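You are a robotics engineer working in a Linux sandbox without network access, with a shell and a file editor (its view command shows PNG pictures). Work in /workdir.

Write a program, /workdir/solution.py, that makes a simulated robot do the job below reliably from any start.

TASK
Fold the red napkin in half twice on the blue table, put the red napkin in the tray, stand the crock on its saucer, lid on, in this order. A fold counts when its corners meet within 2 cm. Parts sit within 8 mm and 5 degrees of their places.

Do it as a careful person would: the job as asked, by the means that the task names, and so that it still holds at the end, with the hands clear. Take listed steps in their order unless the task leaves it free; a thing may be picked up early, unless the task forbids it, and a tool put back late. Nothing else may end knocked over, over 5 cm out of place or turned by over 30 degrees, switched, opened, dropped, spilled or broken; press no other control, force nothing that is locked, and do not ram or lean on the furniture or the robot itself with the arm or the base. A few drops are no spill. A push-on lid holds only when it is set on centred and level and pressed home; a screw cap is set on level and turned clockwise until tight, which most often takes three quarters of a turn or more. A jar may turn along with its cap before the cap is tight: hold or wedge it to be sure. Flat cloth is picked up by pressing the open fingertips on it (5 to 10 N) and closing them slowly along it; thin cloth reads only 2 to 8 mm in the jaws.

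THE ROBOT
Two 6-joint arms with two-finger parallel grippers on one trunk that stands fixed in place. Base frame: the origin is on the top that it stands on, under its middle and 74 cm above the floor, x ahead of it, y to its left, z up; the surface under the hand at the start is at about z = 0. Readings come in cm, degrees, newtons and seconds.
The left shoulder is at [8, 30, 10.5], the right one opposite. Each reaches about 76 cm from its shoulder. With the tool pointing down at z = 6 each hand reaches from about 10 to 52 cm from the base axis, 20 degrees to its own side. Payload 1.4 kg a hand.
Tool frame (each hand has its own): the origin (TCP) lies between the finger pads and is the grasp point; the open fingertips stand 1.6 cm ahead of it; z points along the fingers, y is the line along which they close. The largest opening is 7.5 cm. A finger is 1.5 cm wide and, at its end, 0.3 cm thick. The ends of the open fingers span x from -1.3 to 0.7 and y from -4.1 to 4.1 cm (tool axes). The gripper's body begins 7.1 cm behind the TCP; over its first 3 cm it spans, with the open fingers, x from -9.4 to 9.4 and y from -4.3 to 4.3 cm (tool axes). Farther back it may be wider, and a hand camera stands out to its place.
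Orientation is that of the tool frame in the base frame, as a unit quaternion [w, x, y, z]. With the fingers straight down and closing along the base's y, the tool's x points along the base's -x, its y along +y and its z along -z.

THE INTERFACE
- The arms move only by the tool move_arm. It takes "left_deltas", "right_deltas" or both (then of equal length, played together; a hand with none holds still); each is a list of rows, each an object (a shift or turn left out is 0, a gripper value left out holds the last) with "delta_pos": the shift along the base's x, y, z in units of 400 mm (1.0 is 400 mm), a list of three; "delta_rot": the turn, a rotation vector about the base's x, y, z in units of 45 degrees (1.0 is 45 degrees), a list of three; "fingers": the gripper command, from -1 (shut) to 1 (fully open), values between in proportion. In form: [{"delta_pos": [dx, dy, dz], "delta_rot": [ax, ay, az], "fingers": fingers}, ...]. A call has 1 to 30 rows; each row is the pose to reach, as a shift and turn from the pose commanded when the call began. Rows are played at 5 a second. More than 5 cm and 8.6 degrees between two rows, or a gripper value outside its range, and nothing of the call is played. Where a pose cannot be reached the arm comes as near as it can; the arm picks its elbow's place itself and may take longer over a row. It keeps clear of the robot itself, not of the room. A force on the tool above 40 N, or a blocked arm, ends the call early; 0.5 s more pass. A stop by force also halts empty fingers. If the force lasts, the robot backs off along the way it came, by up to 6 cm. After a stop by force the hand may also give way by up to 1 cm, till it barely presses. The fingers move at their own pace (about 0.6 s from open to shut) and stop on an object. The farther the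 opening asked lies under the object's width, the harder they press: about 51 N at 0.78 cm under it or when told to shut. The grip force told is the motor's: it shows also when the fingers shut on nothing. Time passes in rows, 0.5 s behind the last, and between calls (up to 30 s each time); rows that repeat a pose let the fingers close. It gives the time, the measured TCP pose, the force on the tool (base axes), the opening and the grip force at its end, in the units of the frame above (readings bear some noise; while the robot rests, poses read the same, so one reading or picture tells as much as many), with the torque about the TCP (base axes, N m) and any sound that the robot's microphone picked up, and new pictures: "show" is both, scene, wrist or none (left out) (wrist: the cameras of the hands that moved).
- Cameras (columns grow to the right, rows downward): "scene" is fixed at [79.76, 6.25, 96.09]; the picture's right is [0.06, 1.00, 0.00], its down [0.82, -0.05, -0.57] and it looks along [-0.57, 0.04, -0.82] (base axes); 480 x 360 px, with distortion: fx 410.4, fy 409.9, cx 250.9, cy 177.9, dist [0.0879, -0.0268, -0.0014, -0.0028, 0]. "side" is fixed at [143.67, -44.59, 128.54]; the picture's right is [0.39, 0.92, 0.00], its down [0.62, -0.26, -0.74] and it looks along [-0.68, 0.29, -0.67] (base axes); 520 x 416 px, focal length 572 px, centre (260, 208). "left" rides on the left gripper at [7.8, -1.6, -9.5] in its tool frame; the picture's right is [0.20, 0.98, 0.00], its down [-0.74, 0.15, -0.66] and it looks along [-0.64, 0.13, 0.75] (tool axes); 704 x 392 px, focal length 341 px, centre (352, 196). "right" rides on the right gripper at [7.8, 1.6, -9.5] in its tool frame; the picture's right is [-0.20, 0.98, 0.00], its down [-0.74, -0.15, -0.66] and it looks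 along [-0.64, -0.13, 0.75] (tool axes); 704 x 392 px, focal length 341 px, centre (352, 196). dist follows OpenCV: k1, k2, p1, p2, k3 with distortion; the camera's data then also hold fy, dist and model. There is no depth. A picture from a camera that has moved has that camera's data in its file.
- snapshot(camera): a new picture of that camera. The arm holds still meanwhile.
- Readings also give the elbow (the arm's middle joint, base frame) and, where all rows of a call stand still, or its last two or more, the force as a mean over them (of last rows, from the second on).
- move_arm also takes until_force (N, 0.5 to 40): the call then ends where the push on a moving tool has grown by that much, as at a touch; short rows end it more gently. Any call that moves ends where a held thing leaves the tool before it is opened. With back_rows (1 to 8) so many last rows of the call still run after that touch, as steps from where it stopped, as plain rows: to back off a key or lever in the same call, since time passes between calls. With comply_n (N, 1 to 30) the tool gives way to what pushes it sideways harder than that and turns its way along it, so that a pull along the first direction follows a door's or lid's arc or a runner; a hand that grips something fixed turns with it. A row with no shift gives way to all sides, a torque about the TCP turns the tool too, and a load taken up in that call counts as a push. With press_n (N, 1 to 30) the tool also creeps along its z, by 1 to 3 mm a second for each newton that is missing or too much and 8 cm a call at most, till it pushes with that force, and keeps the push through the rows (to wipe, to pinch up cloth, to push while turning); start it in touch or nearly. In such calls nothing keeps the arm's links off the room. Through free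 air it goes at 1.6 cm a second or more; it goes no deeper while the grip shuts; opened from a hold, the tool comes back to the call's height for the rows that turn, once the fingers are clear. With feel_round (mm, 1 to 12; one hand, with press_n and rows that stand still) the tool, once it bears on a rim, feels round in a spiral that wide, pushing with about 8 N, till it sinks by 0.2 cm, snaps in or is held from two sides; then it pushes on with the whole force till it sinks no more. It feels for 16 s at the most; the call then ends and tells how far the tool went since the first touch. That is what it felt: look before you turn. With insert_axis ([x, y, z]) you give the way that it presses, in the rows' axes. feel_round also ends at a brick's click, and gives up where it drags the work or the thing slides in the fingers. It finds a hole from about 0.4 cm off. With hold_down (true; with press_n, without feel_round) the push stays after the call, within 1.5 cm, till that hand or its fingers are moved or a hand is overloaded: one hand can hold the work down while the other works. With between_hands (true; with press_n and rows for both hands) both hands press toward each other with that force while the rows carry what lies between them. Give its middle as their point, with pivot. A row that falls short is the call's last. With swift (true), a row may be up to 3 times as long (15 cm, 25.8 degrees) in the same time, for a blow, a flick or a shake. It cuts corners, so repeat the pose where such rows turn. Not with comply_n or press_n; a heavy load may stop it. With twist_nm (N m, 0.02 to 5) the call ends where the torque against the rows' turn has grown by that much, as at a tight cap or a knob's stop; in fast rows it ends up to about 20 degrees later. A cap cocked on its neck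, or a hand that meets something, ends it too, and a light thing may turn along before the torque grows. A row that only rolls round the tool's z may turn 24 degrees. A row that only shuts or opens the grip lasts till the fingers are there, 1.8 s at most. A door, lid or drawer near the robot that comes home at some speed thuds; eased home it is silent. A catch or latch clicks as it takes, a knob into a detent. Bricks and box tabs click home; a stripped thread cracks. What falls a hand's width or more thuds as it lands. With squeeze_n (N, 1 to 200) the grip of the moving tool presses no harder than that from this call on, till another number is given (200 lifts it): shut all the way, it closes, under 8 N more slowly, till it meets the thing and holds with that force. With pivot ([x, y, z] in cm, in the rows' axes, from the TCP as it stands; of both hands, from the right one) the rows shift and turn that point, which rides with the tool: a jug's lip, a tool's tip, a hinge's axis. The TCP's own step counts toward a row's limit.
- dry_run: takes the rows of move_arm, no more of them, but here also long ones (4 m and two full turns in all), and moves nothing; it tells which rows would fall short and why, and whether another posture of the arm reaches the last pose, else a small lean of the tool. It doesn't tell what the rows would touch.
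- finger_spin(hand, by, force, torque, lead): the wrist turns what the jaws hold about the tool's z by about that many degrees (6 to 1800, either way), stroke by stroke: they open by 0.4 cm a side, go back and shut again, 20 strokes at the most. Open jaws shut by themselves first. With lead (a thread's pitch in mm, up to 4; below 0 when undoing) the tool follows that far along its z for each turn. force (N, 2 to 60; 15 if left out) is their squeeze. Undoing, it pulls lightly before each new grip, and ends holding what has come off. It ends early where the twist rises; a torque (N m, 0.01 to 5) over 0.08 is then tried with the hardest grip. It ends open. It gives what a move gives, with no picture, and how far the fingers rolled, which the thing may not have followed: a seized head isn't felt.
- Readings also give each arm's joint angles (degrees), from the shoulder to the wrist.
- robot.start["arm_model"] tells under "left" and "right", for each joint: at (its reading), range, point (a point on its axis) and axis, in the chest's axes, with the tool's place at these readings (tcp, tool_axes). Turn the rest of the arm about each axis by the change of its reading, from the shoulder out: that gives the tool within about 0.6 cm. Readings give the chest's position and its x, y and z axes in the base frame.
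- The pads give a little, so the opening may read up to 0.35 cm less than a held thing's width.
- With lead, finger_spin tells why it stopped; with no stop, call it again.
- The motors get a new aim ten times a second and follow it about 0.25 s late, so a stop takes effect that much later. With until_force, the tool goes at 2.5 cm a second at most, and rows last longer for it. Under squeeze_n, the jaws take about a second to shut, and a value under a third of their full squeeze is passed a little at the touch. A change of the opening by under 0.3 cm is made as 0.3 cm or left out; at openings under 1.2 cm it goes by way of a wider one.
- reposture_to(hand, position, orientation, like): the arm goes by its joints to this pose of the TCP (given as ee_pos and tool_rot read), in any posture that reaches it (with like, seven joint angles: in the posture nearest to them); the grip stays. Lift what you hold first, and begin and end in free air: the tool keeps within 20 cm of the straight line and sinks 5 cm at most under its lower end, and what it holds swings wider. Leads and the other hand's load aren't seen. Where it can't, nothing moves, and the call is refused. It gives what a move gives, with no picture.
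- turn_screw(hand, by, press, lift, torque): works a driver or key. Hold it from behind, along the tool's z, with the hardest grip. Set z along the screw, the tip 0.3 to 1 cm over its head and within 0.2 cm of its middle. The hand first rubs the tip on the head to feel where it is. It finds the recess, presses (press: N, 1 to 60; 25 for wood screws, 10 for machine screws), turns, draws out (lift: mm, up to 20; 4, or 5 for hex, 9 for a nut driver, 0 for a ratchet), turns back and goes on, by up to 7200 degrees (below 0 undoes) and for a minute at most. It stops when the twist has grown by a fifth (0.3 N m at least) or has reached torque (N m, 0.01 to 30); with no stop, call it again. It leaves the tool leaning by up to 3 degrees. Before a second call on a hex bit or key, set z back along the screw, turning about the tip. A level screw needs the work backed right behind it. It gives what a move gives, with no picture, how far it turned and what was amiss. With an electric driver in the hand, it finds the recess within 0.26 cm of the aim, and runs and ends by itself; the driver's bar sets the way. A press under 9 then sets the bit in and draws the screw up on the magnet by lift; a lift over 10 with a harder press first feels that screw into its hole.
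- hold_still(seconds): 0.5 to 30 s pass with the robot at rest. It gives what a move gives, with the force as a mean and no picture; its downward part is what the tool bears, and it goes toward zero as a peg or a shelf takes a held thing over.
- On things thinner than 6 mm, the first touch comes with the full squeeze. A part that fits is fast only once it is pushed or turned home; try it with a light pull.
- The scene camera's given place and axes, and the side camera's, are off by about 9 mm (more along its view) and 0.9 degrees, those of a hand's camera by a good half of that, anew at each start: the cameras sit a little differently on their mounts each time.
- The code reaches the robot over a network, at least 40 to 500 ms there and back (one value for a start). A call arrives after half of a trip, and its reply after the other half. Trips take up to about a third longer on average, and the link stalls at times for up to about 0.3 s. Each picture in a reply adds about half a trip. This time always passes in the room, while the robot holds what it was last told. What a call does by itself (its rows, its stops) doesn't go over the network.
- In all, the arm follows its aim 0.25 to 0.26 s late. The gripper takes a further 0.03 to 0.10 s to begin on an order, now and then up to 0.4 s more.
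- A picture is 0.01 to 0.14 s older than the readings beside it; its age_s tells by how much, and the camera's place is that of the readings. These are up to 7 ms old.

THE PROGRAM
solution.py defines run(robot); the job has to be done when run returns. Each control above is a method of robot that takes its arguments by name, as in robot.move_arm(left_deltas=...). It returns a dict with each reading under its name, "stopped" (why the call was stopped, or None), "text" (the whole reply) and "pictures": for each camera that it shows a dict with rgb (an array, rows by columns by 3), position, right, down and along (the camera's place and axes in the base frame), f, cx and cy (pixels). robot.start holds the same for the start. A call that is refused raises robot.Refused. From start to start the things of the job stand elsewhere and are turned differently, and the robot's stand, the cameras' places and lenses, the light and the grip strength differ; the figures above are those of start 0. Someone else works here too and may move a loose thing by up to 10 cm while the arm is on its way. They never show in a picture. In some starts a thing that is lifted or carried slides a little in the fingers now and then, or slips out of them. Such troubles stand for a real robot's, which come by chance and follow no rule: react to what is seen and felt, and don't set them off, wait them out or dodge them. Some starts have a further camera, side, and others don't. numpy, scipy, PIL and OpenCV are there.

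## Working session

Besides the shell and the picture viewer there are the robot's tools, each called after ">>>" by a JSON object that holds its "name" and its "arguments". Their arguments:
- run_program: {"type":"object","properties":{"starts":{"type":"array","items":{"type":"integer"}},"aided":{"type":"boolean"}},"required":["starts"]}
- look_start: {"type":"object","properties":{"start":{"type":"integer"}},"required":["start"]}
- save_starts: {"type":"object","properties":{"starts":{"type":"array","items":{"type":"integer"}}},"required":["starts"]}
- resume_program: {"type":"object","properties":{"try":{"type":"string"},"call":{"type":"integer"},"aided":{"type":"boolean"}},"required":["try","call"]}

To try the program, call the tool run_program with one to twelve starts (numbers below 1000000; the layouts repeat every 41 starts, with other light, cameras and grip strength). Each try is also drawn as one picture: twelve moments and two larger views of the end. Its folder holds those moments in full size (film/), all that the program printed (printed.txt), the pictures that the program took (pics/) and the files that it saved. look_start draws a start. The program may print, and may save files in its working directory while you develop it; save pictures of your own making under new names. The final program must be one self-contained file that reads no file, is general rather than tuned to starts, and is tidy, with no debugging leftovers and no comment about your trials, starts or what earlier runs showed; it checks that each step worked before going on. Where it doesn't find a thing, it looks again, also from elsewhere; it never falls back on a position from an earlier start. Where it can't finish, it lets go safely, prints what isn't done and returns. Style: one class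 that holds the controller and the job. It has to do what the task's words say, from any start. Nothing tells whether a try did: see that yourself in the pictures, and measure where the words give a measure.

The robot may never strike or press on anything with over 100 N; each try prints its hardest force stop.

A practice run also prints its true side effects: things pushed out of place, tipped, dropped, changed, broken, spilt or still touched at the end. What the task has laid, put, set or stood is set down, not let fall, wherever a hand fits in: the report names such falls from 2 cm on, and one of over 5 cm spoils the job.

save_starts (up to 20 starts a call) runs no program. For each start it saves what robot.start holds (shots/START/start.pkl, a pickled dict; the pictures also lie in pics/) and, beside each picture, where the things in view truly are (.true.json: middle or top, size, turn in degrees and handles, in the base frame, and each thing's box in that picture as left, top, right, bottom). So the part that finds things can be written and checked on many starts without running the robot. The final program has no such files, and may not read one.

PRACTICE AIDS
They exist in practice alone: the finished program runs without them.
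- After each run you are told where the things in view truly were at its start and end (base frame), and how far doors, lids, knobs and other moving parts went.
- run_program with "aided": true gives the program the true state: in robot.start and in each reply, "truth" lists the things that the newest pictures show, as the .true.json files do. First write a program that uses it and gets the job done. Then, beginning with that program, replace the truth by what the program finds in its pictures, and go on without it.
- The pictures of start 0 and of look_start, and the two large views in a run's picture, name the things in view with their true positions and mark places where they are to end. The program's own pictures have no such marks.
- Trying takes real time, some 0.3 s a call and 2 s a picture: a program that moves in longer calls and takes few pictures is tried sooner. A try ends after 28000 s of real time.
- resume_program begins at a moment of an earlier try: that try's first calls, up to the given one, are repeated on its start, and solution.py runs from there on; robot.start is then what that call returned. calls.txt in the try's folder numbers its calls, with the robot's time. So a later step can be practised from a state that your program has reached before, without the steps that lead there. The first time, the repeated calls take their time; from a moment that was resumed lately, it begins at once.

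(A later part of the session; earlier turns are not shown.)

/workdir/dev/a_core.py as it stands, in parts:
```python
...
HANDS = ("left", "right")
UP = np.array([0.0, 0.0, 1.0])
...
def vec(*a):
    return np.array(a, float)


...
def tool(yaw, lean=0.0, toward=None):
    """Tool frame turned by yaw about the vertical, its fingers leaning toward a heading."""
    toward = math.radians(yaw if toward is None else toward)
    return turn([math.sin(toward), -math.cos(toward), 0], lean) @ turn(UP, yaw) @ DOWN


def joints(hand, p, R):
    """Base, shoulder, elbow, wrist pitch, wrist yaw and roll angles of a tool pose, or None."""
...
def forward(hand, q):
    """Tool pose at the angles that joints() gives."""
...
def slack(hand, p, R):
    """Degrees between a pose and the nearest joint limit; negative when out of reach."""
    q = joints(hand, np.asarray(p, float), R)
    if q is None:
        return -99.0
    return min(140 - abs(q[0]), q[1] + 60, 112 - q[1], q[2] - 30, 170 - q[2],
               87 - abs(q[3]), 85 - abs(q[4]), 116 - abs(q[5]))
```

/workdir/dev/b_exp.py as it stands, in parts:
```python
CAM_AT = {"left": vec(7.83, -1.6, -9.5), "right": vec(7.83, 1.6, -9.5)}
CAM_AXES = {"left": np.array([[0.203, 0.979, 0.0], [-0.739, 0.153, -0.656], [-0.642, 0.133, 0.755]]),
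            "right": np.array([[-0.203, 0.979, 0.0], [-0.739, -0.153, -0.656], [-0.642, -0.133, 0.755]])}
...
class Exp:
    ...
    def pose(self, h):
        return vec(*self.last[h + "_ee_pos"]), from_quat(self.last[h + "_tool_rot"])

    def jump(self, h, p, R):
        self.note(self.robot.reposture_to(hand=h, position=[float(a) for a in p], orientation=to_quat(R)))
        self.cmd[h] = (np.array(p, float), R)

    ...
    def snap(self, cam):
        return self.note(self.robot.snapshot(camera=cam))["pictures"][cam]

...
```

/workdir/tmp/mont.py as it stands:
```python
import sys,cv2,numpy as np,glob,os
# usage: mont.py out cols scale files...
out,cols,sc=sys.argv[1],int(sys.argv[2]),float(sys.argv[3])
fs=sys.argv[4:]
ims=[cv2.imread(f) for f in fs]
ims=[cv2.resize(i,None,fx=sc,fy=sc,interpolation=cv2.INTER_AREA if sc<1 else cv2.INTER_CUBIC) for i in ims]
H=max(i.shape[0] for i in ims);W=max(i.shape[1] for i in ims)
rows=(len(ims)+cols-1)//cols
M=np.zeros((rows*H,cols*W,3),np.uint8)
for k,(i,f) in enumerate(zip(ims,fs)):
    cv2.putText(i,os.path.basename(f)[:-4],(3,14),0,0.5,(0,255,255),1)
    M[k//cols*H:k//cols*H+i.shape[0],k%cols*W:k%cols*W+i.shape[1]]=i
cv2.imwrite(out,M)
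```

View /workdir/tmp/m.png

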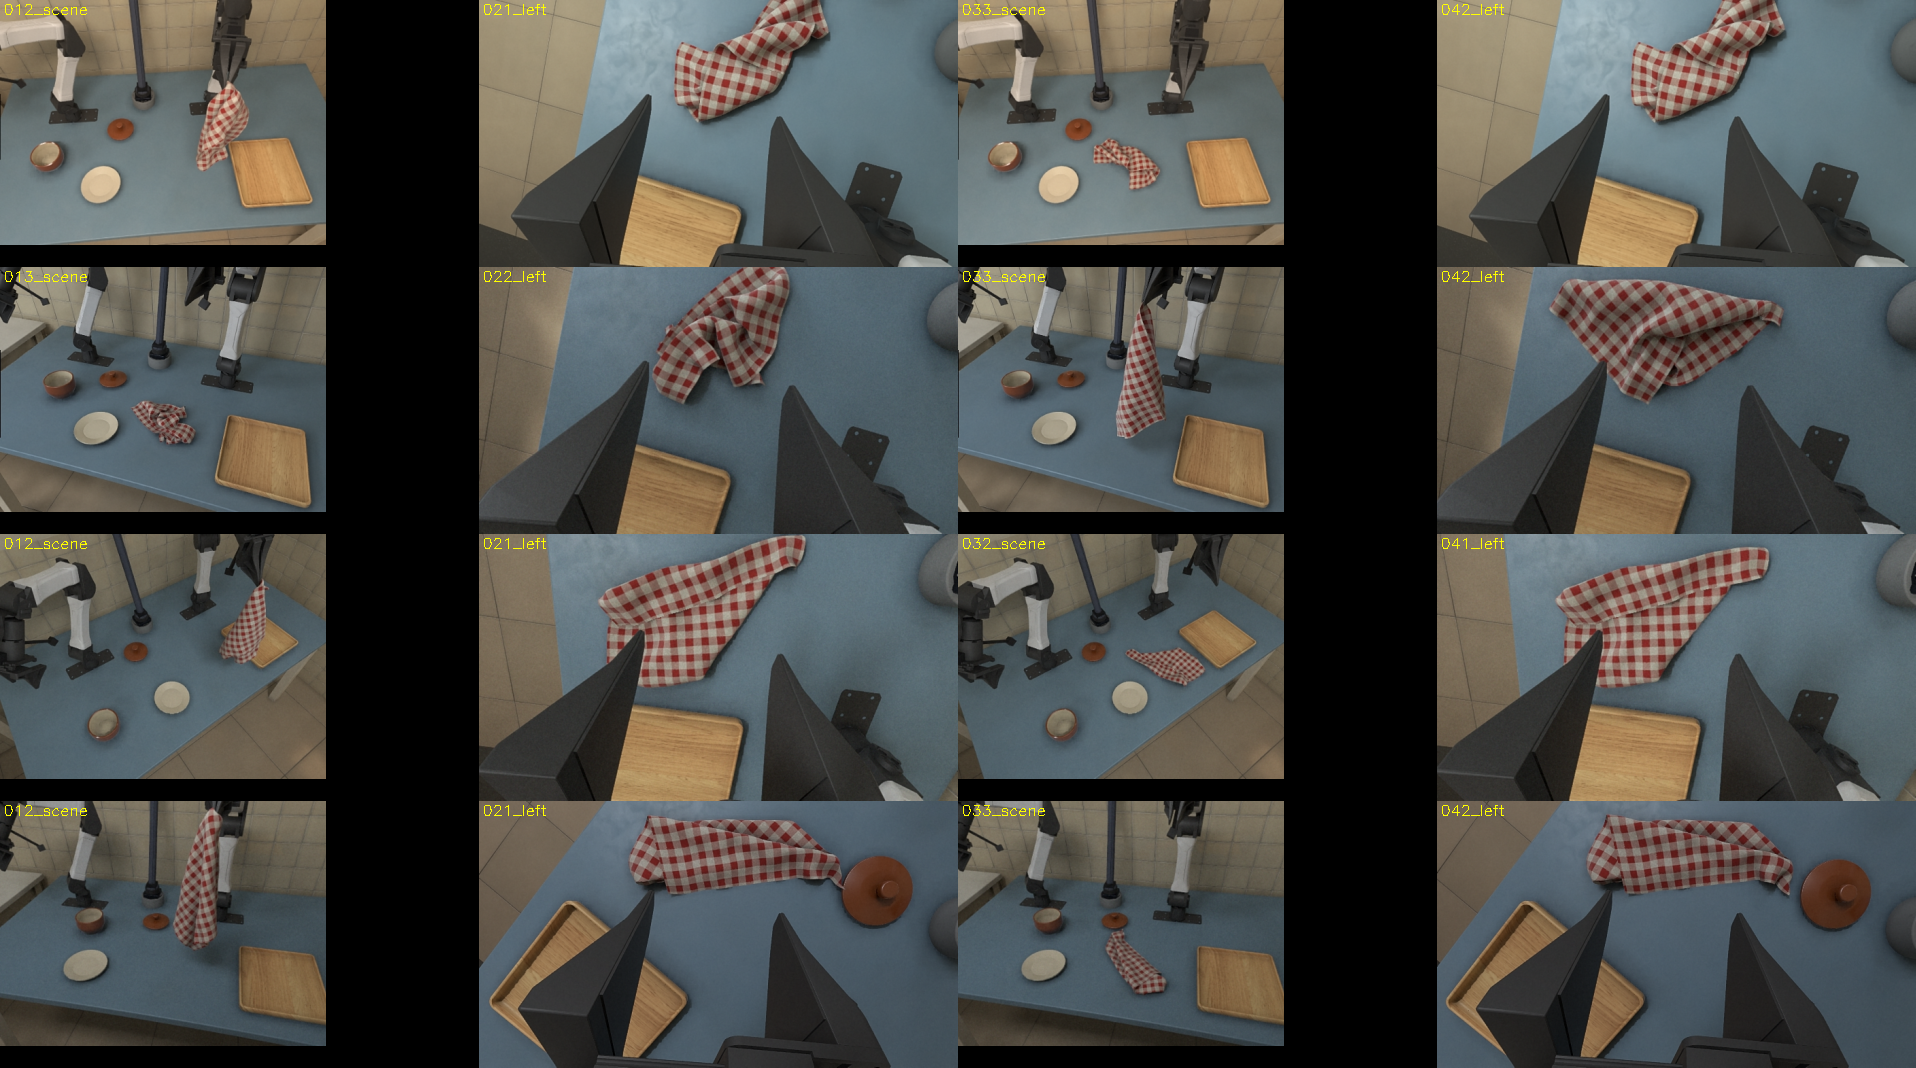

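```bash
cd /workdir; cat > tmp/lib.py <<'E'
import json,glob,pickle,sys,os
exec(open('/workdir/dev/a_core.py').read())
np.set_printoptions(precision=2,suppress=True,linewidth=200)
def load(f):
    c=json.load(open(f[:-4]+'.json')); c={k:(np.array(v) if isinstance(v,list) else v) for k,v in c.items()}
    c['rgb']=cv2.imread(f)[...,::-1].copy(); return c
def proj(c,P):
    d=(np.atleast_2d(P)-c['position'])@np.array([c['right'],c['down'],c['along']]).T
    return cv2.projectPoints(d,np.zeros(3),np.zeros(3),np.array([[c['f'],0,c['cx']],[0,c.get('fy',c['f']),c['cy']],[0,0,1]]),np.array(c.get('dist',np.zeros(5)),float))[0][:,0]
def things(s):
    T={}
    for f in glob.glob(f'/workdir/shots/{s%41}/pics/*.true.json'):
        for t in json.load(open(f))['things']: T[t['name']]=t
    return T
def overlay(c,T):
    im=c['rgb'].copy(); a=np.linspace(0,6.283,60)
    for n,r,z in (('saucer',7,1.6),('soup crock',5.3,6.5),('crock lid',5.4,1.0)):
        p=np.array(T[n]['centre']); P=np.c_[p[0]+r*np.cos(a),p[1]+r*np.sin(a),0*a+z]
        if ((P-c['position'])@c['along']).min()>3: cv2.polylines(im,[proj(c,P).astype(np.int32)],True,(0,255,0),1)
    p=np.array(T['tray']['centre']); P=np.array([[p[0]+i*13,p[1]+j*12,2.2] for i,j in((1,1),(1,-1),(-1,-1),(-1,1))])
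    if ((P-c['position'])@c['along']).min()>3: cv2.polylines(im,[proj(c,P).astype(np.int32)],True,(0,255,0),1)
    p=np.array(T['tray']['centre'])+[18,0,0]; P=np.array([[p[0],y,0] for y in range(-60,80,2)]); P=P[(P-c['position'])@c['along']>5]
    if len(P)>1: cv2.polylines(im,[proj(c,P).astype(np.int32)],False,(0,255,0),1)
    return im
E
cat > tmp/t.py <<'E'
exec(open('tmp/lib.py').read())
L=[(0,'005_start0/pics/002_right'),(0,'005_start0/pics/004_right'),(0,'005_start0/pics/007_right'),(0,'005_start0/pics/015_left'),(13,'006_start13/pics/021_left'),(12,'006_start12/pics/021_left')]
ims=[overlay(load('runs/'+f+'.png'),things(s)) for s,f in L]
cv2.imwrite('tmp/m.png',cv2.resize(np.vstack([np.hstack(ims[:3]),np.hstack(ims[3:])])[...,::-1],None,fx=0.8,fy=0.8,interpolation=cv2.INTER_AREA))
E
python3 tmp/t.py
```

```text
(no output)
```

View /workdir/tmp/m.png

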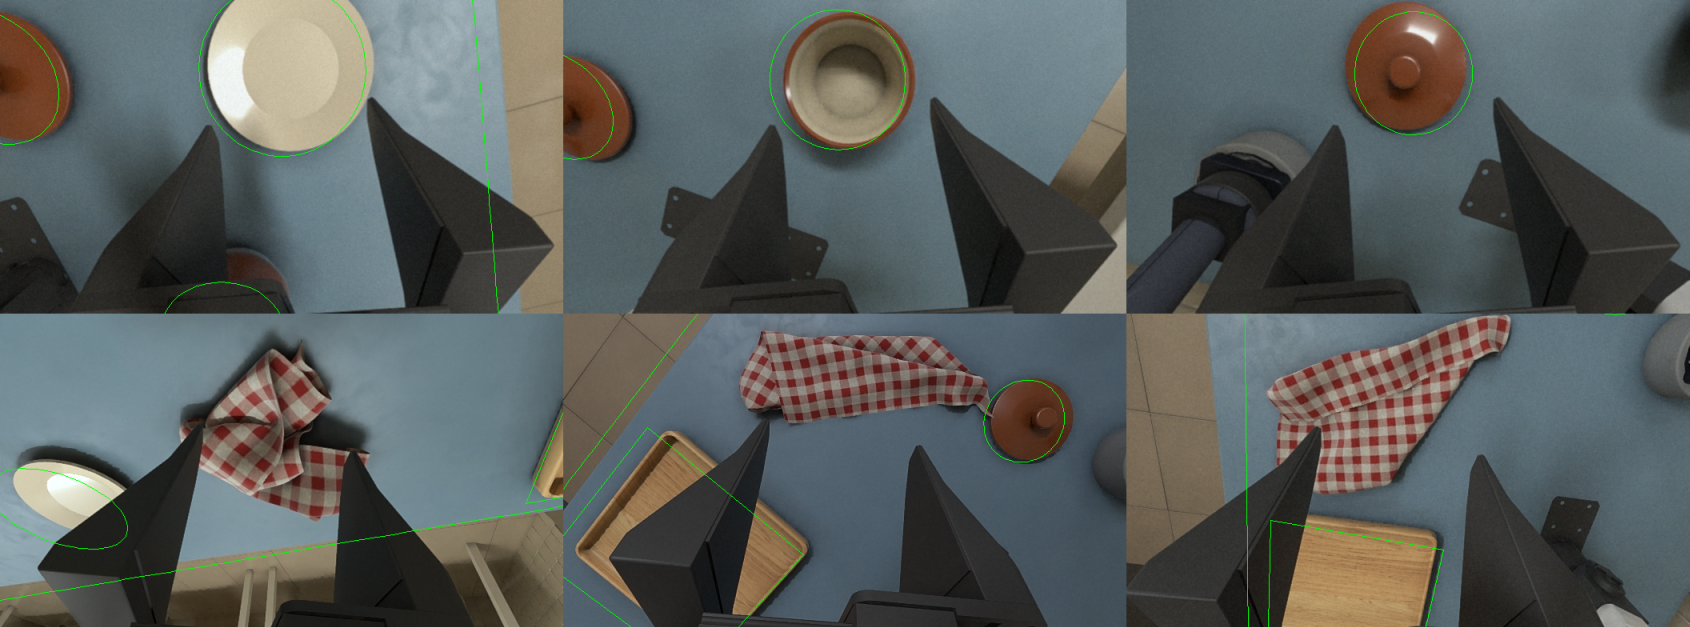

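```bash
cd /workdir; cat > dev/x3.py <<'E'

def run(robot):
    import pickle
    e = Exp(robot)
    T = e.truth
    rng = np.random.default_rng(int(abs(T["saucer"]["centre"][0] * 10)))
    log = []
    park = {"left": (vec(14, 55, 25), tool(70, 40)), "right": (vec(14, -55, 25), tool(-70, 40))}
    for h, o in (("right", "left"), ("left", "right")):
        e.jump(o, *park[o])
        n = 0
        while n < 18:
            q = [rng.uniform(-75, 75), rng.uniform(-20, 70), rng.uniform(40, 140), rng.uniform(20, 85), rng.uniform(-45, 45) * rng.uniform(0, 1), rng.uniform(-110, 110)]
            p, R = forward(h, q)
            if not (13 < p[2] < 32 and R[2, 2] < -0.6 and p[0] > 18 and slack(h, p, R) > 2):
                continue
            C = p + R @ CAM_AT[h]; A = CAM_AXES[h] @ R.T
            if A[2, 2] > -0.55 or C[2] < 18:
                continue
            seen = 0
            for name in ("saucer", "soup crock", "crock lid", "tray"):
                d = A @ (vec(*T[name]["centre"]) - C)
                u, v = 352 + 341 * d[0] / d[2], 196 + 341 * d[1] / d[2]
                if d[2] > 0 and 50 < u < 654 and 30 < v < 170 and np.linalg.norm(d) < 55:
                    seen += 2 if name == "tray" else 1
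            if seen < 2:
                continue
            before = e.last[h + "_joint angles"]
            try:
                e.jump(h, p, R)
            except robot.Refused as x:
                continue
            c = e.snap(h); n += 1
            log.append((h, before, e.last[h + "_joint angles"], e.pose(h), c))
    pickle.dump(log, open("log.pkl", "wb"))
E
cat dev/a_core.py dev/b_exp.py dev/x3.py > solution.py
```

```text
(no output)
```

>>> {"name": "run_program", "arguments": {"starts": [0,6,9,10], "aided": true}}

```text
start 0: the program ran to its end; ended at 76 s after 74 calls; force stops 0; side effects: none; picture: runs/007_start0/film.png
truly, at the start (base frame, cm): red napkin middle [37.9, 9.1, 2.0], its own corners [[44.2, 6.7, 0.1], [40.2, 15.4, 0.1], [29.0, 13.9, 0.2], [40.5, 4.3, 2.8]], 18% lying open; blue table top [19.5, 10.0, 0.0], turned 90.0 degrees; tray tray top [38.0, 45.0, 0.6], turned 90.0 degrees; saucer middle [38.6, -16.1, 0.8], turned 8.0 degrees; soup crock middle [27.6, -35.5, 3.3], turned 54.0 degrees; crock lid middle [14.9, -9.9, 2.0], turned -35.0 degrees; tray middle [38.0, 45.0, 1.1], turned 90.0 degrees
truly, at the end (base frame, cm): red napkin middle [37.9, 9.1, 2.0], its own corners [[44.2, 6.7, 0.1], [40.2, 15.4, 0.1], [29.0, 13.9, 0.2], [40.5, 4.3, 2.8]], 18% lying open; blue table top [19.5, 10.0, 0.0], turned 90.0 degrees; tray tray top [38.0, 45.0, 0.6], turned 90.0 degrees; saucer middle [38.6, -16.1, 0.8], turned 8.0 degrees; soup crock middle [27.6, -35.5, 3.3], turned 54.0 degrees; crock lid middle [14.9, -9.9, 2.0], turned -35.0 degrees; tray middle [38.0, 45.0, 1.1], turned 90.0 degrees

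start 6: the program ran to its end; ended at 63 s after 74 calls; force stops 0; side effects: none; picture: runs/007_start6/film.png
truly, at the start (base frame, cm): red napkin middle [21.5, 37.1, 1.9], its own corners [[28.8, 32.8, 0.7], [26.2, 41.5, 0.1], [16.8, 45.3, 0.1], [18.5, 28.9, 0.1]], 20% lying open; blue table top [14.5, 35.0, 0.0], turned 90.0 degrees; tray tray top [33.0, 70.0, 0.6], turned 90.0 degrees; saucer middle [42.6, 2.8, 0.8], turned -134.0 degrees; soup crock middle [18.5, -1.3, 3.3], turned 119.0 degrees; crock lid middle [17.0, 17.7, 2.0], turned 47.0 degrees; tray middle [33.0, 70.0, 1.1], turned 90.0 degrees
truly, at the end (base frame, cm): red napkin middle [21.5, 37.1, 1.9], its own corners [[28.8, 32.8, 0.7], [26.2, 41.5, 0.1], [16.8, 45.3, 0.1], [18.5, 28.9, 0.1]], 20% lying open; blue table top [14.5, 35.0, 0.0], turned 90.0 degrees; tray tray top [33.0, 70.0, 0.6], turned 90.0 degrees; saucer middle [42.6, 2.8, 0.8], turned -134.0 degrees; soup crock middle [18.5, -1.3, 3.3], turned 119.0 degrees; crock lid middle [17.0, 17.7, 2.0], turned 47.0 degrees; tray middle [33.0, 70.0, 1.1], turned 90.0 degrees; seasoning box middle [32.0, -81.0, 0.9], turned -175.0 degrees

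start 9: the program ran to its end; ended at 65 s after 74 calls; force stops 0; side effects: none; picture: runs/007_start9/film.png
truly, at the start (base frame, cm): red napkin middle [28.8, 6.2, 2.5], its own corners [[34.9, 3.1, 0.1], [31.0, 11.3, 0.1], [20.3, 11.7, 0.1], [30.8, 0.3, 2.5]], 17% lying open; blue table top [19.5, 0.0, 0.0], turned 90.0 degrees; tray tray top [38.0, 35.0, 0.6], turned 90.0 degrees; saucer middle [45.0, -30.6, 0.8], turned 159.0 degrees; soup crock middle [22.5, -43.8, 3.3], turned -8.0 degrees; crock lid middle [12.5, -11.4, 2.0], turned 81.0 degrees; tray middle [38.0, 35.0, 1.1], turned 90.0 degrees
truly, at the end (base frame, cm): red napkin middle [28.8, 6.2, 2.5], its own corners [[34.9, 3.1, 0.1], [31.0, 11.3, 0.1], [20.3, 11.7, 0.1], [30.8, 0.3, 2.5]], 17% lying open; blue table top [19.5, 0.0, 0.0], turned 90.0 degrees; tray tray top [38.0, 35.0, 0.6], turned 90.0 degrees; saucer middle [45.0, -30.6, 0.8], turned 159.0 degrees; soup crock middle [22.5, -43.8, 3.3], turned -8.0 degrees; crock lid middle [12.5, -11.4, 2.0], turned 81.0 degrees; tray middle [38.0, 35.0, 1.1], turned 90.0 degrees

start 10: the program ran to its end; ended at 80 s after 74 calls; force stops 0; side effects: none; picture: runs/007_start10/film.png
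truly, at the start (base frame, cm): red napkin middle [25.2, -19.2, 1.6], its own corners [[31.5, -23.7, 0.9], [29.7, -15.5, 0.1], [17.9, -10.7, 0.1], [14.0, -30.3, 0.1]], 29% lying open; blue table top [14.5, -25.0, 0.0], turned 90.0 degrees; tray tray top [33.0, 10.0, 0.6], turned 90.0 degrees; saucer middle [37.0, -47.1, 0.8], turned 54.0 degrees; soup crock middle [37.1, -65.1, 3.3], turned 76.0 degrees; crock lid middle [10.3, -53.9, 2.0], turned -81.0 degrees; tray middle [33.0, 10.0, 1.1], turned 90.0 degrees
truly, at the end (base frame, cm): red napkin middle [25.2, -19.2, 1.6], its own corners [[31.5, -23.7, 0.9], [29.7, -15.5, 0.1], [17.9, -10.7, 0.1], [14.0, -30.3, 0.1]], 29% lying open; blue table top [14.5, -25.0, 0.0], turned 90.0 degrees; tray tray top [33.0, 10.0, 0.6], turned 90.0 degrees; saucer middle [37.0, -47.1, 0.8], turned 54.0 degrees; soup crock middle [37.1, -65.1, 3.3], turned 76.0 degrees; crock lid middle [10.3, -53.9, 2.0], turned -81.0 degrees; tray middle [33.0, 10.0, 1.1], turned 90.0 degrees
```

```bash
cd /workdir; python3 tmp/mont.py tmp/m.png 4 0.68 $(for s in 0 6 9 10; do ls runs/007_start$s/pics/*.png | tail -n +5 | awk 'NR%9==2'; done)
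```

```text
(no output)
```

View /workdir/tmp/m.png

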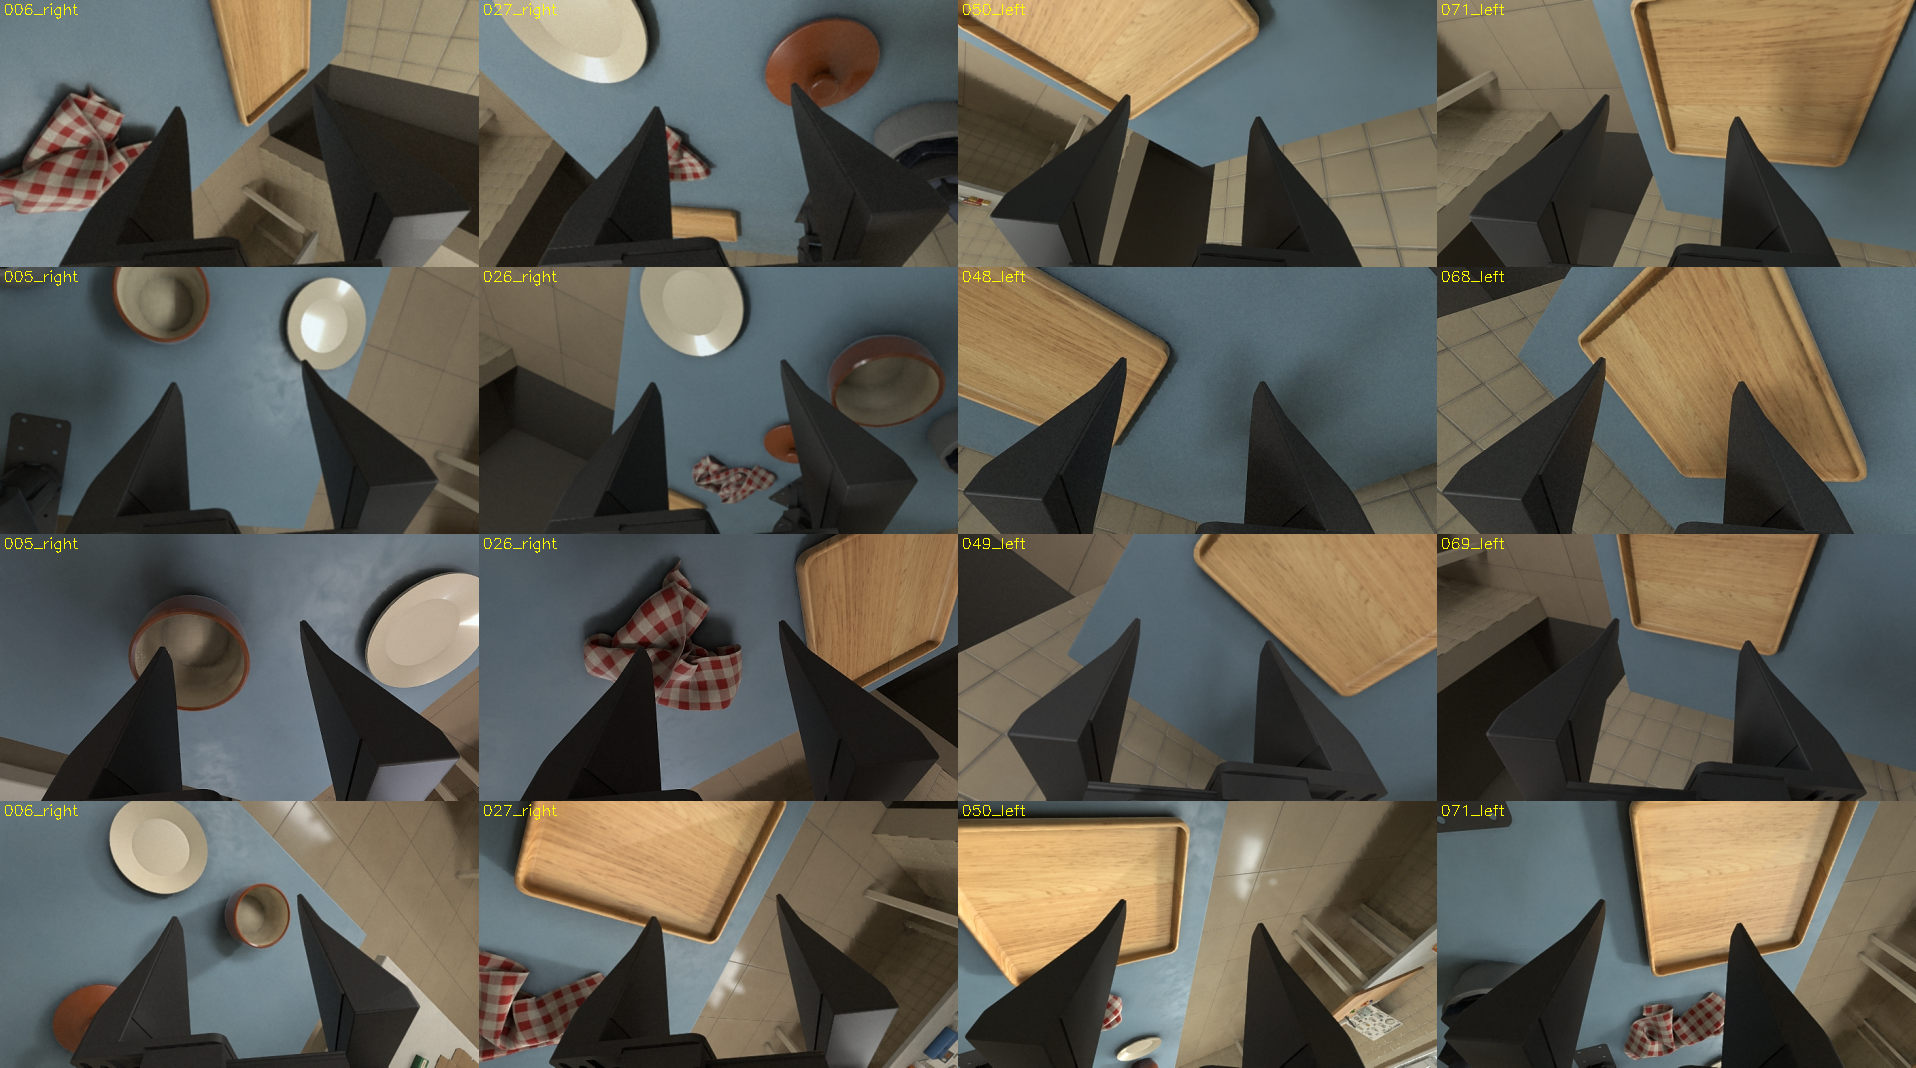

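```bash
cd /workdir; cat > tmp/cal1.py <<'E'
exec(open('tmp/lib.py').read())
def ring(r,z,n=72):
    a=np.linspace(0,2*np.pi,n,endpoint=False); return np.c_[r*np.cos(a),r*np.sin(a),np.full(n,z)]
def rrect(a,b,r,z,step=0.8):
    pts=[]
    for k,(sx,sy) in enumerate(((1,1),(-1,1),(-1,-1),(1,-1))):
        t=np.radians(90*k+np.linspace(0,90,5)); pts.append(np.c_[sx*(a-r)+r*np.cos(t),sy*(b-r)+r*np.sin(t)])
    P=np.vstack(pts); out=[]
    for p,q in zip(P,np.roll(P,-1,0)):
        n=max(1,int(np.linalg.norm(q-p)/step)); out+= [p+(q-p)*i/n for i in range(n)]
    return np.c_[np.array(out),np.full(len(out),z)]
PROF={'saucer':[(7,1.5)],'soup crock':[(5.3,6.3),(5.2,3.5),(4.6,1.3),(3.5,0)],'crock lid':[(5.4,1.2)]}
def outline(name,T):
    if name=='tray': return [rrect(13,12,1.5,z)+np.array(T['tray']['centre'])*[1,1,0] for z in (2.1,0.2)]
    if name=='table': return [rrect(36.5,69,0.3,-0.2,2.0)+(np.array(T['tray']['centre'])-[18.5,35,0])*[1,1,0]]
    return [ring(r,z)+np.array(T[name]['centre'])*[1,1,0] for r,z in PROF[name]]
def P2(C,A,P,f=340.7):
    d=(P-C)@A.T; return np.c_[352+f*d[:,0]/d[:,2],196+f*d[:,1]/d[:,2]],d[:,2]
def sil(C,A,rings,name):
    out=[]
    allp=np.vstack(rings); uv,z=P2(C,A,allp)
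    hull=cv2.convexHull(uv[z>2].astype(np.float32)) if (z>2).sum()>5 else None
    if hull is None: return np.zeros((0,3)),np.zeros((0,2)),np.zeros(0)
    for k,Rg in enumerate(rings):
        uv,z=P2(C,A,Rg); t=P2(C,A,Rg+0.01*(np.roll(Rg,-1,0)-np.roll(Rg,1,0)))[0]-uv
        n=np.c_[-t[:,1],t[:,0]]; n/=np.linalg.norm(n,axis=1)[:,None]+1e-12
        ok=(z>4)&(uv[:,0]>4)&(uv[:,0]<700)&(uv[:,1]>4)&(uv[:,1]<388)
        for i in np.nonzero(ok)[0]:
            if len(rings)==1 or cv2.pointPolygonTest(hull,tuple(map(float,uv[i])),True)<0.3: out.append((Rg[i],n[i]*(-1 if name=='table' else 1),k))
    if not out: return np.zeros((0,3)),np.zeros((0,2)),np.zeros(0)
    return np.array([o[0] for o in out]),np.array([o[1] for o in out]),np.array([o[2] for o in out])
def edges(W,uv,n,rng):
    s=np.arange(-rng-5,rng+5.01,0.5)
    X=(uv[:,None]+n[:,None]*s[None,:,None]-0.5).astype(np.float32)
    p=cv2.remap(W,X[...,0],X[...,1],cv2.INTER_LINEAR,borderMode=cv2.BORDER_CONSTANT,borderValue=0)
    g=p[:,8:-12]-p[:,12:-8]; ok=(p[:,4:-16]>8)&(p[:,20:]<-3)
    g=g*ok; i=np.clip(g.argmax(1),1,g.shape[1]-2); r=np.arange(len(i)); m=g[r,i]
    a,b=g[r,i-1],g[r,i+1]; off=np.clip(0.5*(a-b)/(a-2*m+b-1e-6),-.5,.5)
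    return uv+n*(s[10+i]+0.5*off)[:,None],m>8
def fit(c,T):
    im=cv2.GaussianBlur(c['rgb'].astype(np.float32),(0,0),0.8); W=im[...,0]-im[...,2]
    C0=c['position'];A0=np.array([c['right'],c['down'],c['along']]); x=np.zeros(6)
    pose=lambda x:(C0+x[:3],A0@Rotation.from_rotvec(x[3:],degrees=True).as_matrix().T)
    for rng in (40,20,10,5,3):
        C,A=pose(x); D=[]
        for name in ('saucer','soup crock','crock lid','tray','table'):
            P,n,k=sil(C,A,outline(name,T),name)
            if len(P):
                e,ok=edges(W,P2(C,A,P)[0],n,rng); D.append((name,P[ok],n[ok],e[ok],k[ok]))
        P,n,e=[np.vstack([d[i] for d in D]) for i in (1,2,3)]
        res=lambda x:np.r_[((P2(*pose(x),P)[0]-e)*n).sum(1),x[:3]/1*2,x[3:]/3*2]
        x=optimize.least_squares(res,x,loss='soft_l1',f_scale=max(1,rng/8)).x
    return x,D,np.median(np.abs(res(x)[:-6]))
if __name__=='__main__':
  out={}
  for s in (0,6,9,10):
    T=things(s); L=pickle.load(open(f'runs/007_start{s}/log.pkl','rb')); out[s]=[]
    for h,b,q,(p,R),c in L:
        x,D,r=fit(c,T); out[s].append((h,b,q,p,R,{k:v for k,v in c.items() if k!='rgb'},x,D))
        if s==0: print(s,h,np.array(q)[[0,1,3,4,5,6]].round(),'dpos',x[:3],'drot tool',R.T@x[3:],sum(len(d[1]) for d in D),round(r,2))
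  pickle.dump(out,open('tmp/cal.pkl','wb'))
E
python3 tmp/cal1.py
```

```text
0 right [ -4. -12. 112.  63.  71.  24.] dpos [ 0.97 -0.74  0.37] drot tool [0.1  2.47 1.84] 111 0.67
0 right [56. 21. 73. 41. 69. 64.] dpos [ 4.75 -1.53 -0.77] drot tool [0.36 4.82 2.18] 118 0.75
0 right [61. 33. 42. 84. 85. 48.] dpos [ 1.57 -1.1   0.15] drot tool [0.74 2.56 1.02] 143 0.71
0 right [ 72.  16.  89.  48. 104. -73.] dpos [ 1.   -0.37 -0.05] drot tool [-1.71 -0.64 -0.42] 125 0.5
0 right [ 56.  -2. 102.  82. 109. -22.] dpos [0.75 0.17 0.12] drot tool [-1.42  0.64  0.62] 129 0.61
0 right [ 65.  40.  51.  43.  70. 101.] dpos [ 1.62 -0.83 -0.01] drot tool [3.22 0.79 2.01] 113 0.79
0 right [61. 24. 61. 79. 83. 66.] dpos [ 1.33 -0.58  0.04] drot tool [1.7  1.97 1.61] 118 0.47
0 right [ 15. -17. 106.  84. 104.  33.] dpos [ 0.73 -0.68  0.48] drot tool [-0.36  2.33  0.67] 144 0.46
0 right [  66.    8.   80.   45.   93. -107.] dpos [-0.53 -0.09 -0.77] drot tool [-0.95 -0.41  0.19] 123 0.41
0 right [48. 39. 51. 63. 73. 35.] dpos [ 1.9  -0.42 -0.33] drot tool [0.15 2.81 1.62] 111 1.21
0 right [ 46. -17. 115.  69.  88. -51.] dpos [0.3  0.35 0.18] drot tool [-1.35  0.31  1.06] 178 0.62
0 right [62. 33. 64. 32. 83. 96.] dpos [ 3.79 -2.48  1.1 ] drot tool [3.66 4.43 3.76] 97 0.64
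0 right [56. 24. 75. 53. 67. 60.] dpos [ 1.05 -0.79 -0.12] drot tool [1.59 1.98 1.48] 107 0.94
0 right [  69.   26.   68.   46.  112. -109.] dpos [ 1.04 -0.04 -0.35] drot tool [-1.1  -2.11 -0.66] 138 0.68
0 right [-17.  -4. 102.  82.  73.   8.] dpos [ 1.04 -0.02  0.7 ] drot tool [0.47 1.78 2.41] 122 0.42
0 right [ 70.  13.  91.  31.  89. 110.] dpos [ 2.   -3.14  2.29] drot tool [4.1  3.75 2.43] 85 0.63
0 right [ 58. -18. 114.  73. 100. -38.] dpos [0.54 0.22 0.25] drot tool [-1.65  0.56  0.69] 173 0.61
0 right [15.  2. 98. 72. 95. 40.] dpos [ 0.79 -0.94  0.52] drot tool [0.15 2.69 0.82] 116 0.48
0 left [-33.  -4. 112.  42.  90. 101.] dpos [-0.54  0.6   1.49] drot tool [ 1.45  1.94 -0.62] 76 0.38
0 left [-47.   1.  96.  68.  83. -12.] dpos [-0.9   1.43 -0.23] drot tool [ 2.09 -2.4   0.62] 85 0.35
0 left [-13.  -3.  78.  76.  93.  70.] dpos [-0.59  1.1   1.1 ] drot tool [ 3.    0.92 -0.52] 111 0.32
0 left [-44.  -1.  76.  81.  79.  82.] dpos [-0.94  1.34  1.1 ] drot tool [2.13 1.82 0.23] 104 0.24
0 left [-14.  21.  75.  84. 103.  23.] dpos [-1.47  0.94  0.54] drot tool [ 4.32 -1.9   0.67] 94 0.31
0 left [-30. -11. 113.  74.  88.  90.] dpos [-1.15  0.17  1.22] drot tool [3.76 2.45 1.03] 78 0.38
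0 left [-41.  -2.  93.  84.  74.  92.] dpos [-0.46  1.19  1.47] drot tool [1.67 2.26 0.6 ] 88 0.29
0 left [-46.  -2.  94.  69.  90. -54.] dpos [-0.13  1.81  0.18] drot tool [ 0.5  -2.5   1.27] 93 0.77
0 left [ -8.  12.  86.  61. 106. -86.] dpos [ 2.74 -0.33 -3.28] drot tool [ 0.36 -3.91  1.47] 58 0.15
0 left [-19.  22.  76.  75.  90.  -3.] dpos [ 1.34 -0.05  0.41] drot tool [-0.47  0.66  0.57] 86 1.25
0 left [-18.  17.  71.  80.  85.  52.] dpos [-0.99  1.2   0.85] drot tool [3.72 0.2  0.38] 105 0.29
0 left [-10.  -2.  92.  84. 102.  72.] dpos [-0.88  0.56  1.02] drot tool [3.9  1.39 0.06] 109 0.29
0 left [-29.  10.  84.  79.  75. -40.] dpos [1.57 0.1  1.25] drot tool [-0.98  1.    0.12] 101 0.56
0 left [-34.  27.  44.  81.  67.  59.] dpos [ 1.37  0.44 -4.79] drot tool [ 0.57 -4.03  2.97] 68 0.16
0 left [ -7. -12.  92.  74. 114. -96.] dpos [4.16 2.97 2.09] drot tool [ 2.98 -4.29  3.11] 97 0.59
0 left [-14. -14. 116.  54. 111. -81.] dpos [1.74 2.42 1.67] drot tool [ 1.33 -3.3   3.16] 101 0.95
0 left [-29.   6.  82.  81. 100. -29.] dpos [-0.95  1.67  0.04] drot tool [ 1.91 -3.22  0.43] 103 0.39
0 left [ -8. -19. 110.  70.  95.  87.] dpos [-0.3  -0.3   1.49] drot tool [2.33 1.27 0.02] 120 0.86
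```

```bash
cd /workdir; cat > tmp/cal2.py <<'E'
exec(open('tmp/cal1.py').read().split("if __name__")[0])
out=pickle.load(open('tmp/cal.pkl','rb'))
def torques(h,q):
    # gravity torque about each joint (unit: kg cm), crude masses
    def pts(q):
        p,R=forward(h,q); az=np.radians(q[0]); rad=vec(np.cos(az),np.sin(az),0); link=lambda a:np.sin(np.radians(a))*rad+np.cos(np.radians(a))*UP
        e=26.4*link(q[1]); w=e+25.22*link(q[1]+q[2]-13.76); W=p-4.4*R[:,0]-16.63*R[:,2]
        return 1.2*(0.6*e[2])+1.0*(0.5*e[2]+0.5*w[2])+0.45*(w[2]+4*link(q[1]+q[2]+q[3])[2])+0.4*W[2]+0.7*(W+7*R[:,2])[2]+0.1*(p+R@vec(7.8,0,-9.5))[2]
    return np.array([-(pts(q+np.eye(6)[i]*0.01)-pts(q))/np.radians(0.01) for i in range(6)])
def cam(v,x,model):
    h,q,dirn,tq,Ct,At=v[:6]
    dq=x[:6].copy()
    if 's' in model: dq+=x[12:18]*tq/vec(1,60,40,8,5,1)
    if 'g' in model: dq+=x[18:24]*np.tanh(tq/vec(1,2,2,0.5,0.5,0.2))
    if 'd' in model: dq+=x[24:30]*dirn
    p,R=forward(h,q+dq)
    return p+R@(Ct+x[6:9]), At@(R@Rotation.from_rotvec(x[9:12],degrees=True).as_matrix()).T
sig=np.r_[np.full(6,2.0),np.full(3,0.35),np.full(3,0.4),np.full(18,1.0)]
for s in out:
  T=things(s); L=pickle.load(open(f'runs/007_start{s}/log.pkl','rb'))
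  for hand in HANDS:
    V=[]
    for (h,b,qq,p,R,c,x,D),l in zip(out[s],L):
        if h!=hand: continue
        q=joints(h,p,R); sg=vec(-1,1,1,1,1,-1) if h=='left' else vec(1,1,1,1,-1,1)
        dirn=np.sign(np.array(qq)-b)[[0,1,3,4,5,6]]*sg
        im=cv2.GaussianBlur(l[4]['rgb'].astype(np.float32),(0,0),0.8)
        V.append([h,q,dirn,torques(h,q),R.T@(c['position']-p),np.array([c['right'],c['down'],c['along']])@R,im[...,0]-im[...,2],[np.vstack([d[i] for d in D]) for i in (1,2,3)]])
    def res(x,model): return np.concatenate([((P2(*cam(v,x,model),v[7][0])[0]-v[7][2])*v[7][1]).sum(1) for v in V]+[x/sig*3])
    x=np.zeros(30)
    for rng in (12,6):
        x=optimize.least_squares(res,x,args=('sgd',),loss='cauchy',f_scale=rng/4,max_nfev=15).x
        for v in V:
            C,A=cam(v,x,'sgd'); D=[]
            for name in ('saucer','soup crock','crock lid','tray','table'):
                P,n,k=sil(C,A,outline(name,T),name)
                if len(P):
                    e,ok=edges(v[6],P2(C,A,P)[0],n,rng); D.append((P[ok],n[ok],e[ok]))
            v[7]=[np.vstack([d[i] for d in D]) for i in range(3)]
    for model in ('','s','g','d','sgd'):
        y=optimize.least_squares(res,x,args=(model,),loss='soft_l1',f_scale=1,max_nfev=15).x
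        r=np.abs(res(y,model)[:-30])
        print(s,hand,model.ljust(3),np.percentile(r,[50,90]),y[:6],y[6:12],*[y[12+6*i:18+6*i] for i,k in enumerate('sgd') if k in model])
E
time python3 tmp/cal2.py
```

```text
0 left     [1.74 4.38] [ 1.26  0.88 -0.09 -2.09 -1.51  1.58] [ 0.27  0.33 -1.26  0.64  0.13 -0.02]
0 left s   [1.33 4.  ] [ 1.28 -0.91  1.44 -2.81 -1.62  1.8 ] [-0.14  0.18 -1.45  0.29  0.59 -0.  ] [-0.    0.88 -0.16 -0.45  0.21 -1.49]
0 left g   [1.55 4.23] [ 1.25  0.33 -0.03 -1.85 -1.5   1.67] [ 0.1   0.34 -1.04  0.63  0.39 -0.02] [-0.    0.08 -0.01 -0.12  0.25 -0.52]
0 left d   [1.64 3.71] [ 1.45  0.17  0.37 -2.19 -1.8   2.02] [ 0.1   0.38 -1.08  0.63  0.18 -0.  ] [ 0.08  0.09 -0.13 -0.05 -0.04  0.48]
0 left sgd [1.19 4.05] [ 1.5  -0.84  0.35 -2.07 -1.89  2.04] [-0.06  0.12 -1.02  0.12  0.53  0.  ] [ 0.    0.84 -0.02 -0.46  0.42 -1.57] [ 0.   -0.14  0.08  0.18  0.06  0.19] [ 0.11  0.07 -0.08 -0.16  0.02  0.28]
0 right     [1.74 3.77] [-0.94  1.74 -0.51  0.73  1.22  0.29] [-0.4  -0.22 -0.44  0.62 -0.05  0.09]
0 right s   [1.12 3.73] [-1.03  0.82  0.45  0.72  1.31  0.16] [-0.58 -0.16 -0.13  0.8   0.25  0.04] [-0.    0.05 -0.56  0.72 -0.24 -0.48]
0 right g   [1.34 3.81] [-1.03  1.25 -0.07  0.56  1.32  0.22] [-0.53 -0.14 -0.42  0.83 -0.14  0.04] [-0.    0.16 -0.02  0.07 -0.36 -0.15]
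0 right d   [1.49 3.77] [-0.98  1.64 -0.24  0.57  1.32  0.24] [-0.42 -0.21 -0.5   0.7  -0.06  0.08] [-0.07 -0.17 -0.16  0.01  0.23  0.06]
0 right sgd [1.   3.44] [-1.1   0.26  0.46  0.63  1.41 -0.03] [-0.55 -0.24 -0.06  0.72  0.37  0.02] [-0.    0.19 -0.61  1.14 -0.05 -0.93] [-0.    0.06  0.1  -0.05  0.07  0.28] [-0.02 -0.28 -0.15  0.13  0.09  0.04]
6 left     [2.69 7.79] [-0.85  0.58  1.07  1.52 -1.39  0.13] [-0.26 -0.04  0.04 -0.59  0.25  0.08]
6 left s   [2.15 6.44] [-0.94  1.1  -3.81  2.07 -1.   -0.12] [-0.31 -0.21  0.71 -0.39  0.15  0.08] [-0.   -0.54  2.82  0.93 -0.83 -0.18]
6 left g   [2.58 7.01] [-0.75  0.27  1.17  0.68 -1.42  0.37] [-0.29 -0.05  0.2  -0.62 -0.02  0.09] [ 0.    0.06  0.16  0.83 -0.36 -0.15]
6 left d   [1.65 6.17] [-0.86  1.69 -1.1   3.19 -1.1  -0.  ] [-0.08  0.03  0.01 -0.21  0.23  0.04] [-0.48 -0.19 -0.11 -0.39 -0.21  0.56]
6 left sgd [1.54 4.75] [-0.73  1.36  0.41  2.19 -1.12  0.27] [-0.06 -0.06  0.49 -0.14  0.22  0.04] [ 0.   -0.51 -0.75  1.26 -1.19  1.95] [-0.    0.17  0.09  0.07  0.04 -1.54] [-0.55 -0.05 -0.04 -0.44 -0.41  0.15]
6 right     [1.29 4.22] [-0.1   2.07 -1.77  1.9  -1.67 -3.52] [ 0.11  0.   -0.5  -0.18  0.36 -0.03]
6 right s   [1.21 3.77] [-0.03  1.52 -3.09  1.91 -1.77 -3.46] [ 0.02  0.04 -0.28 -0.19  0.65 -0.03] [-0.    0.05  0.92  0.39  0.32 -0.79]
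6 right g   [1.24 3.92] [ 0.05  1.55 -1.02  1.38 -1.85 -3.38] [-0.    0.09 -0.56 -0.1   0.39 -0.03] [-0.    0.17 -0.15  0.09 -0.22 -0.34]
6 right d   [1.15 3.95] [ 0.03  2.09 -1.89  1.97 -1.8  -3.51] [ 0.13  0.05 -0.43 -0.14  0.28 -0.02] [-0.12 -0.03  0.06 -0.06 -0.02  0.06]
6 right sgd [0.99 3.69] [ 0.1   1.35 -2.66  2.01 -1.83 -3.48] [-0.06  0.06 -0.15 -0.19  0.59 -0.02] [ 0.   -0.05  0.71  0.39  0.85 -0.81] [-0.    0.17 -0.18 -0.03 -0.33  0.1 ] [-0.15  0.04  0.   -0.06 -0.06  0.  ]
9 left     [1.43 3.7 ] [-0.47  1.16 -1.45  0.61  0.8   2.89] [-0.49 -0.2  -0.97  0.24  0.44  0.09]
9 left s   [1.29 3.63] [-0.3   0.38 -1.49  0.57  0.62  3.15] [-0.6  -0.27 -0.99  0.05  0.52  0.09] [-0.    0.65  0.17 -0.26 -0.01 -1.32]
9 left g   [1.36 3.6 ] [-0.38  1.08 -1.5   0.79  0.7   3.16] [-0.55 -0.18 -0.95  0.22  0.49  0.09] [ 0.    0.16 -0.17 -0.04  0.03 -0.62]
9 left d   [1.21 3.89] [-0.42  1.47 -2.04  1.04  0.78  2.89] [-0.53 -0.27 -0.91  0.16  0.55  0.08] [-0.14  0.05  0.07 -0.03 -0.07  0.19]
9 left sgd [1.12 3.61] [-0.3   0.5  -2.34  0.97  0.64  3.1 ] [-0.64 -0.33 -0.86 -0.01  0.61  0.08] [ 0.    0.62  0.51 -0.26  0.07  0.09] [ 0.    0.1  -0.18  0.09 -0.01 -0.64] [-0.13  0.02  0.08  0.01 -0.05  0.13]
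9 right     [2.39 7.17] [-1.4   4.12 -4.58  6.28 -0.29  4.57] [-0.91  1.63  0.84 -0.11  0.48  0.01]
9 right s   [1.97 6.4 ] [-1.14  5.04 -1.03  4.38 -0.52  4.71] [-0.73  1.52  0.13 -0.03  0.1   0.04] [-0.   -0.68 -1.4   0.52 -1.71 -0.4 ]
9 right g   [2.07 6.1 ] [-0.95  2.71 -2.11  4.27 -0.71  3.68] [-0.94  1.67  0.52 -0.1   0.12  1.05] [ 0.    0.45 -0.18  0.42 -0.59  0.03]
9 right d   [2.1  6.23] [-1.47  4.11 -3.08  4.8  -0.13  4.73] [-1.02  1.58  0.15  0.1   0.74 -0.15] [-0.29 -0.01  0.11 -0.09  0.35  0.38]
9 right sgd [1.31 4.64] [-1.47  4.13  5.6   3.09 -0.19  4.31] [-0.82  1.36 -0.09  0.01  0.47  0.01] [ 0.   -0.44 -5.56  1.56  2.81 -0.04] [ 0.    0.19  0.19  0.17 -0.99 -0.23] [-0.44  0.22  0.28 -0.05  0.44  0.17]
10 left     [1.38 4.34] [-0.43  0.67 -0.61  1.05  1.7  -0.36] [-0.05  0.28  0.21  0.16  0.71 -0.04]
10 left s   [1.31 4.07] [-0.25  0.98 -3.37  1.86  1.52 -0.25] [-0.01  0.3   0.56  0.2   0.79 -0.03] [ 0.   -0.21  1.28  0.12  0.49 -0.36]
10 left g   [1.39 4.19] [-0.36  0.48 -0.57  1.08  1.61 -0.35] [-0.07  0.28  0.25  0.13  0.8  -0.04] [-0.    0.1  -0.11  0.09  0.02 -0.15]
10 left d   [1.11 4.1 ] [-0.21  0.66 -0.93  1.31  1.43 -0.32] [-0.13  0.33  0.28  0.11  0.9  -0.03] [-0.22 -0.13 -0.01 -0.08 -0.14  0.22]
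10 left sgd [1.04 3.97] [-0.14  1.39 -2.67  2.2   1.4  -0.28] [-0.03  0.33  0.55  0.16  0.72 -0.02] [-0.   -0.43  0.6  -0.13  0.68  0.66] [-0.    0.17 -0.18  0.06 -0.24 -0.3 ] [-0.25 -0.05  0.   -0.13 -0.18  0.22]
10 right     [2.56 7.35] [-0.89  1.55 -2.11  3.83 -0.24  1.39] [ 0.56  0.13 -0.53  0.27  0.54  0.11]
10 right s   [2.59 6.57] [-0.38  1.8  -8.14  5.1  -0.87  1.98] [0.5  0.11 0.28 0.18 0.46 0.09] [-0.   -0.35  3.12  0.33 -0.09 -0.58]
10 right g   [2.61 6.55] [-1.29  1.21 -2.44  4.07  0.29  1.03] [ 0.46  0.15 -0.25  0.3   1.29  0.12] [-0.    0.16 -0.41  0.59  0.77 -0.63]
10 right d   [2.19 6.41] [-0.56  0.61 -1.7   4.02 -0.74  1.72] [ 0.6   0.05 -0.02  0.11  0.49  0.08] [ 0.66  0.07 -0.06 -0.15  0.7  -0.31]
10 right sgd [1.45 4.51] [-0.59  2.69 -5.94  4.63 -0.8   1.54] [0.48 0.16 0.26 0.34 0.67 0.03] [ 0.   -1.26  1.87  0.28 -2.36 -0.03] [ 0.    0.18 -0.19  0.29  1.44 -0.89] [ 0.11  0.37  0.04 -0.12  0.27 -0.63]
real	0m42.519s
user	1m17.959s
sys	0m0.223s
```

```bash
cd /workdir; cat > tmp/t.py <<'E'
exec(open('tmp/cal1.py').read().split("if __name__")[0])
out=pickle.load(open('tmp/cal.pkl','rb'))
ims=[]
for s,i in ((0,1),(0,10),(0,22),(6,10),(9,1),(10,10)):
    L=pickle.load(open(f'runs/007_start{s}/log.pkl','rb')); c=L[i][4]; x=out[s][i][6]; im=c['rgb'].copy()
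    C0=c['position'];A0=np.array([c['right'],c['down'],c['along']]); C,A=(C0+x[:3],A0@Rotation.from_rotvec(x[3:],degrees=True).as_matrix().T)
    for name in ('saucer','soup crock','crock lid','tray','table'):
        P,n,k=sil(C,A,outline(name,things(s)),name)
        for u in P2(C,A,P)[0]: cv2.circle(im,tuple(u.astype(int)),1,(0,255,0),-1)
    ims.append(im)
cv2.imwrite('tmp/m.png',cv2.resize(np.vstack([np.hstack(ims[:3]),np.hstack(ims[3:])])[...,::-1],None,fx=0.9,fy=0.9,interpolation=cv2.INTER_AREA))
E
python3 tmp/t.py
```

```text
(no output)
```

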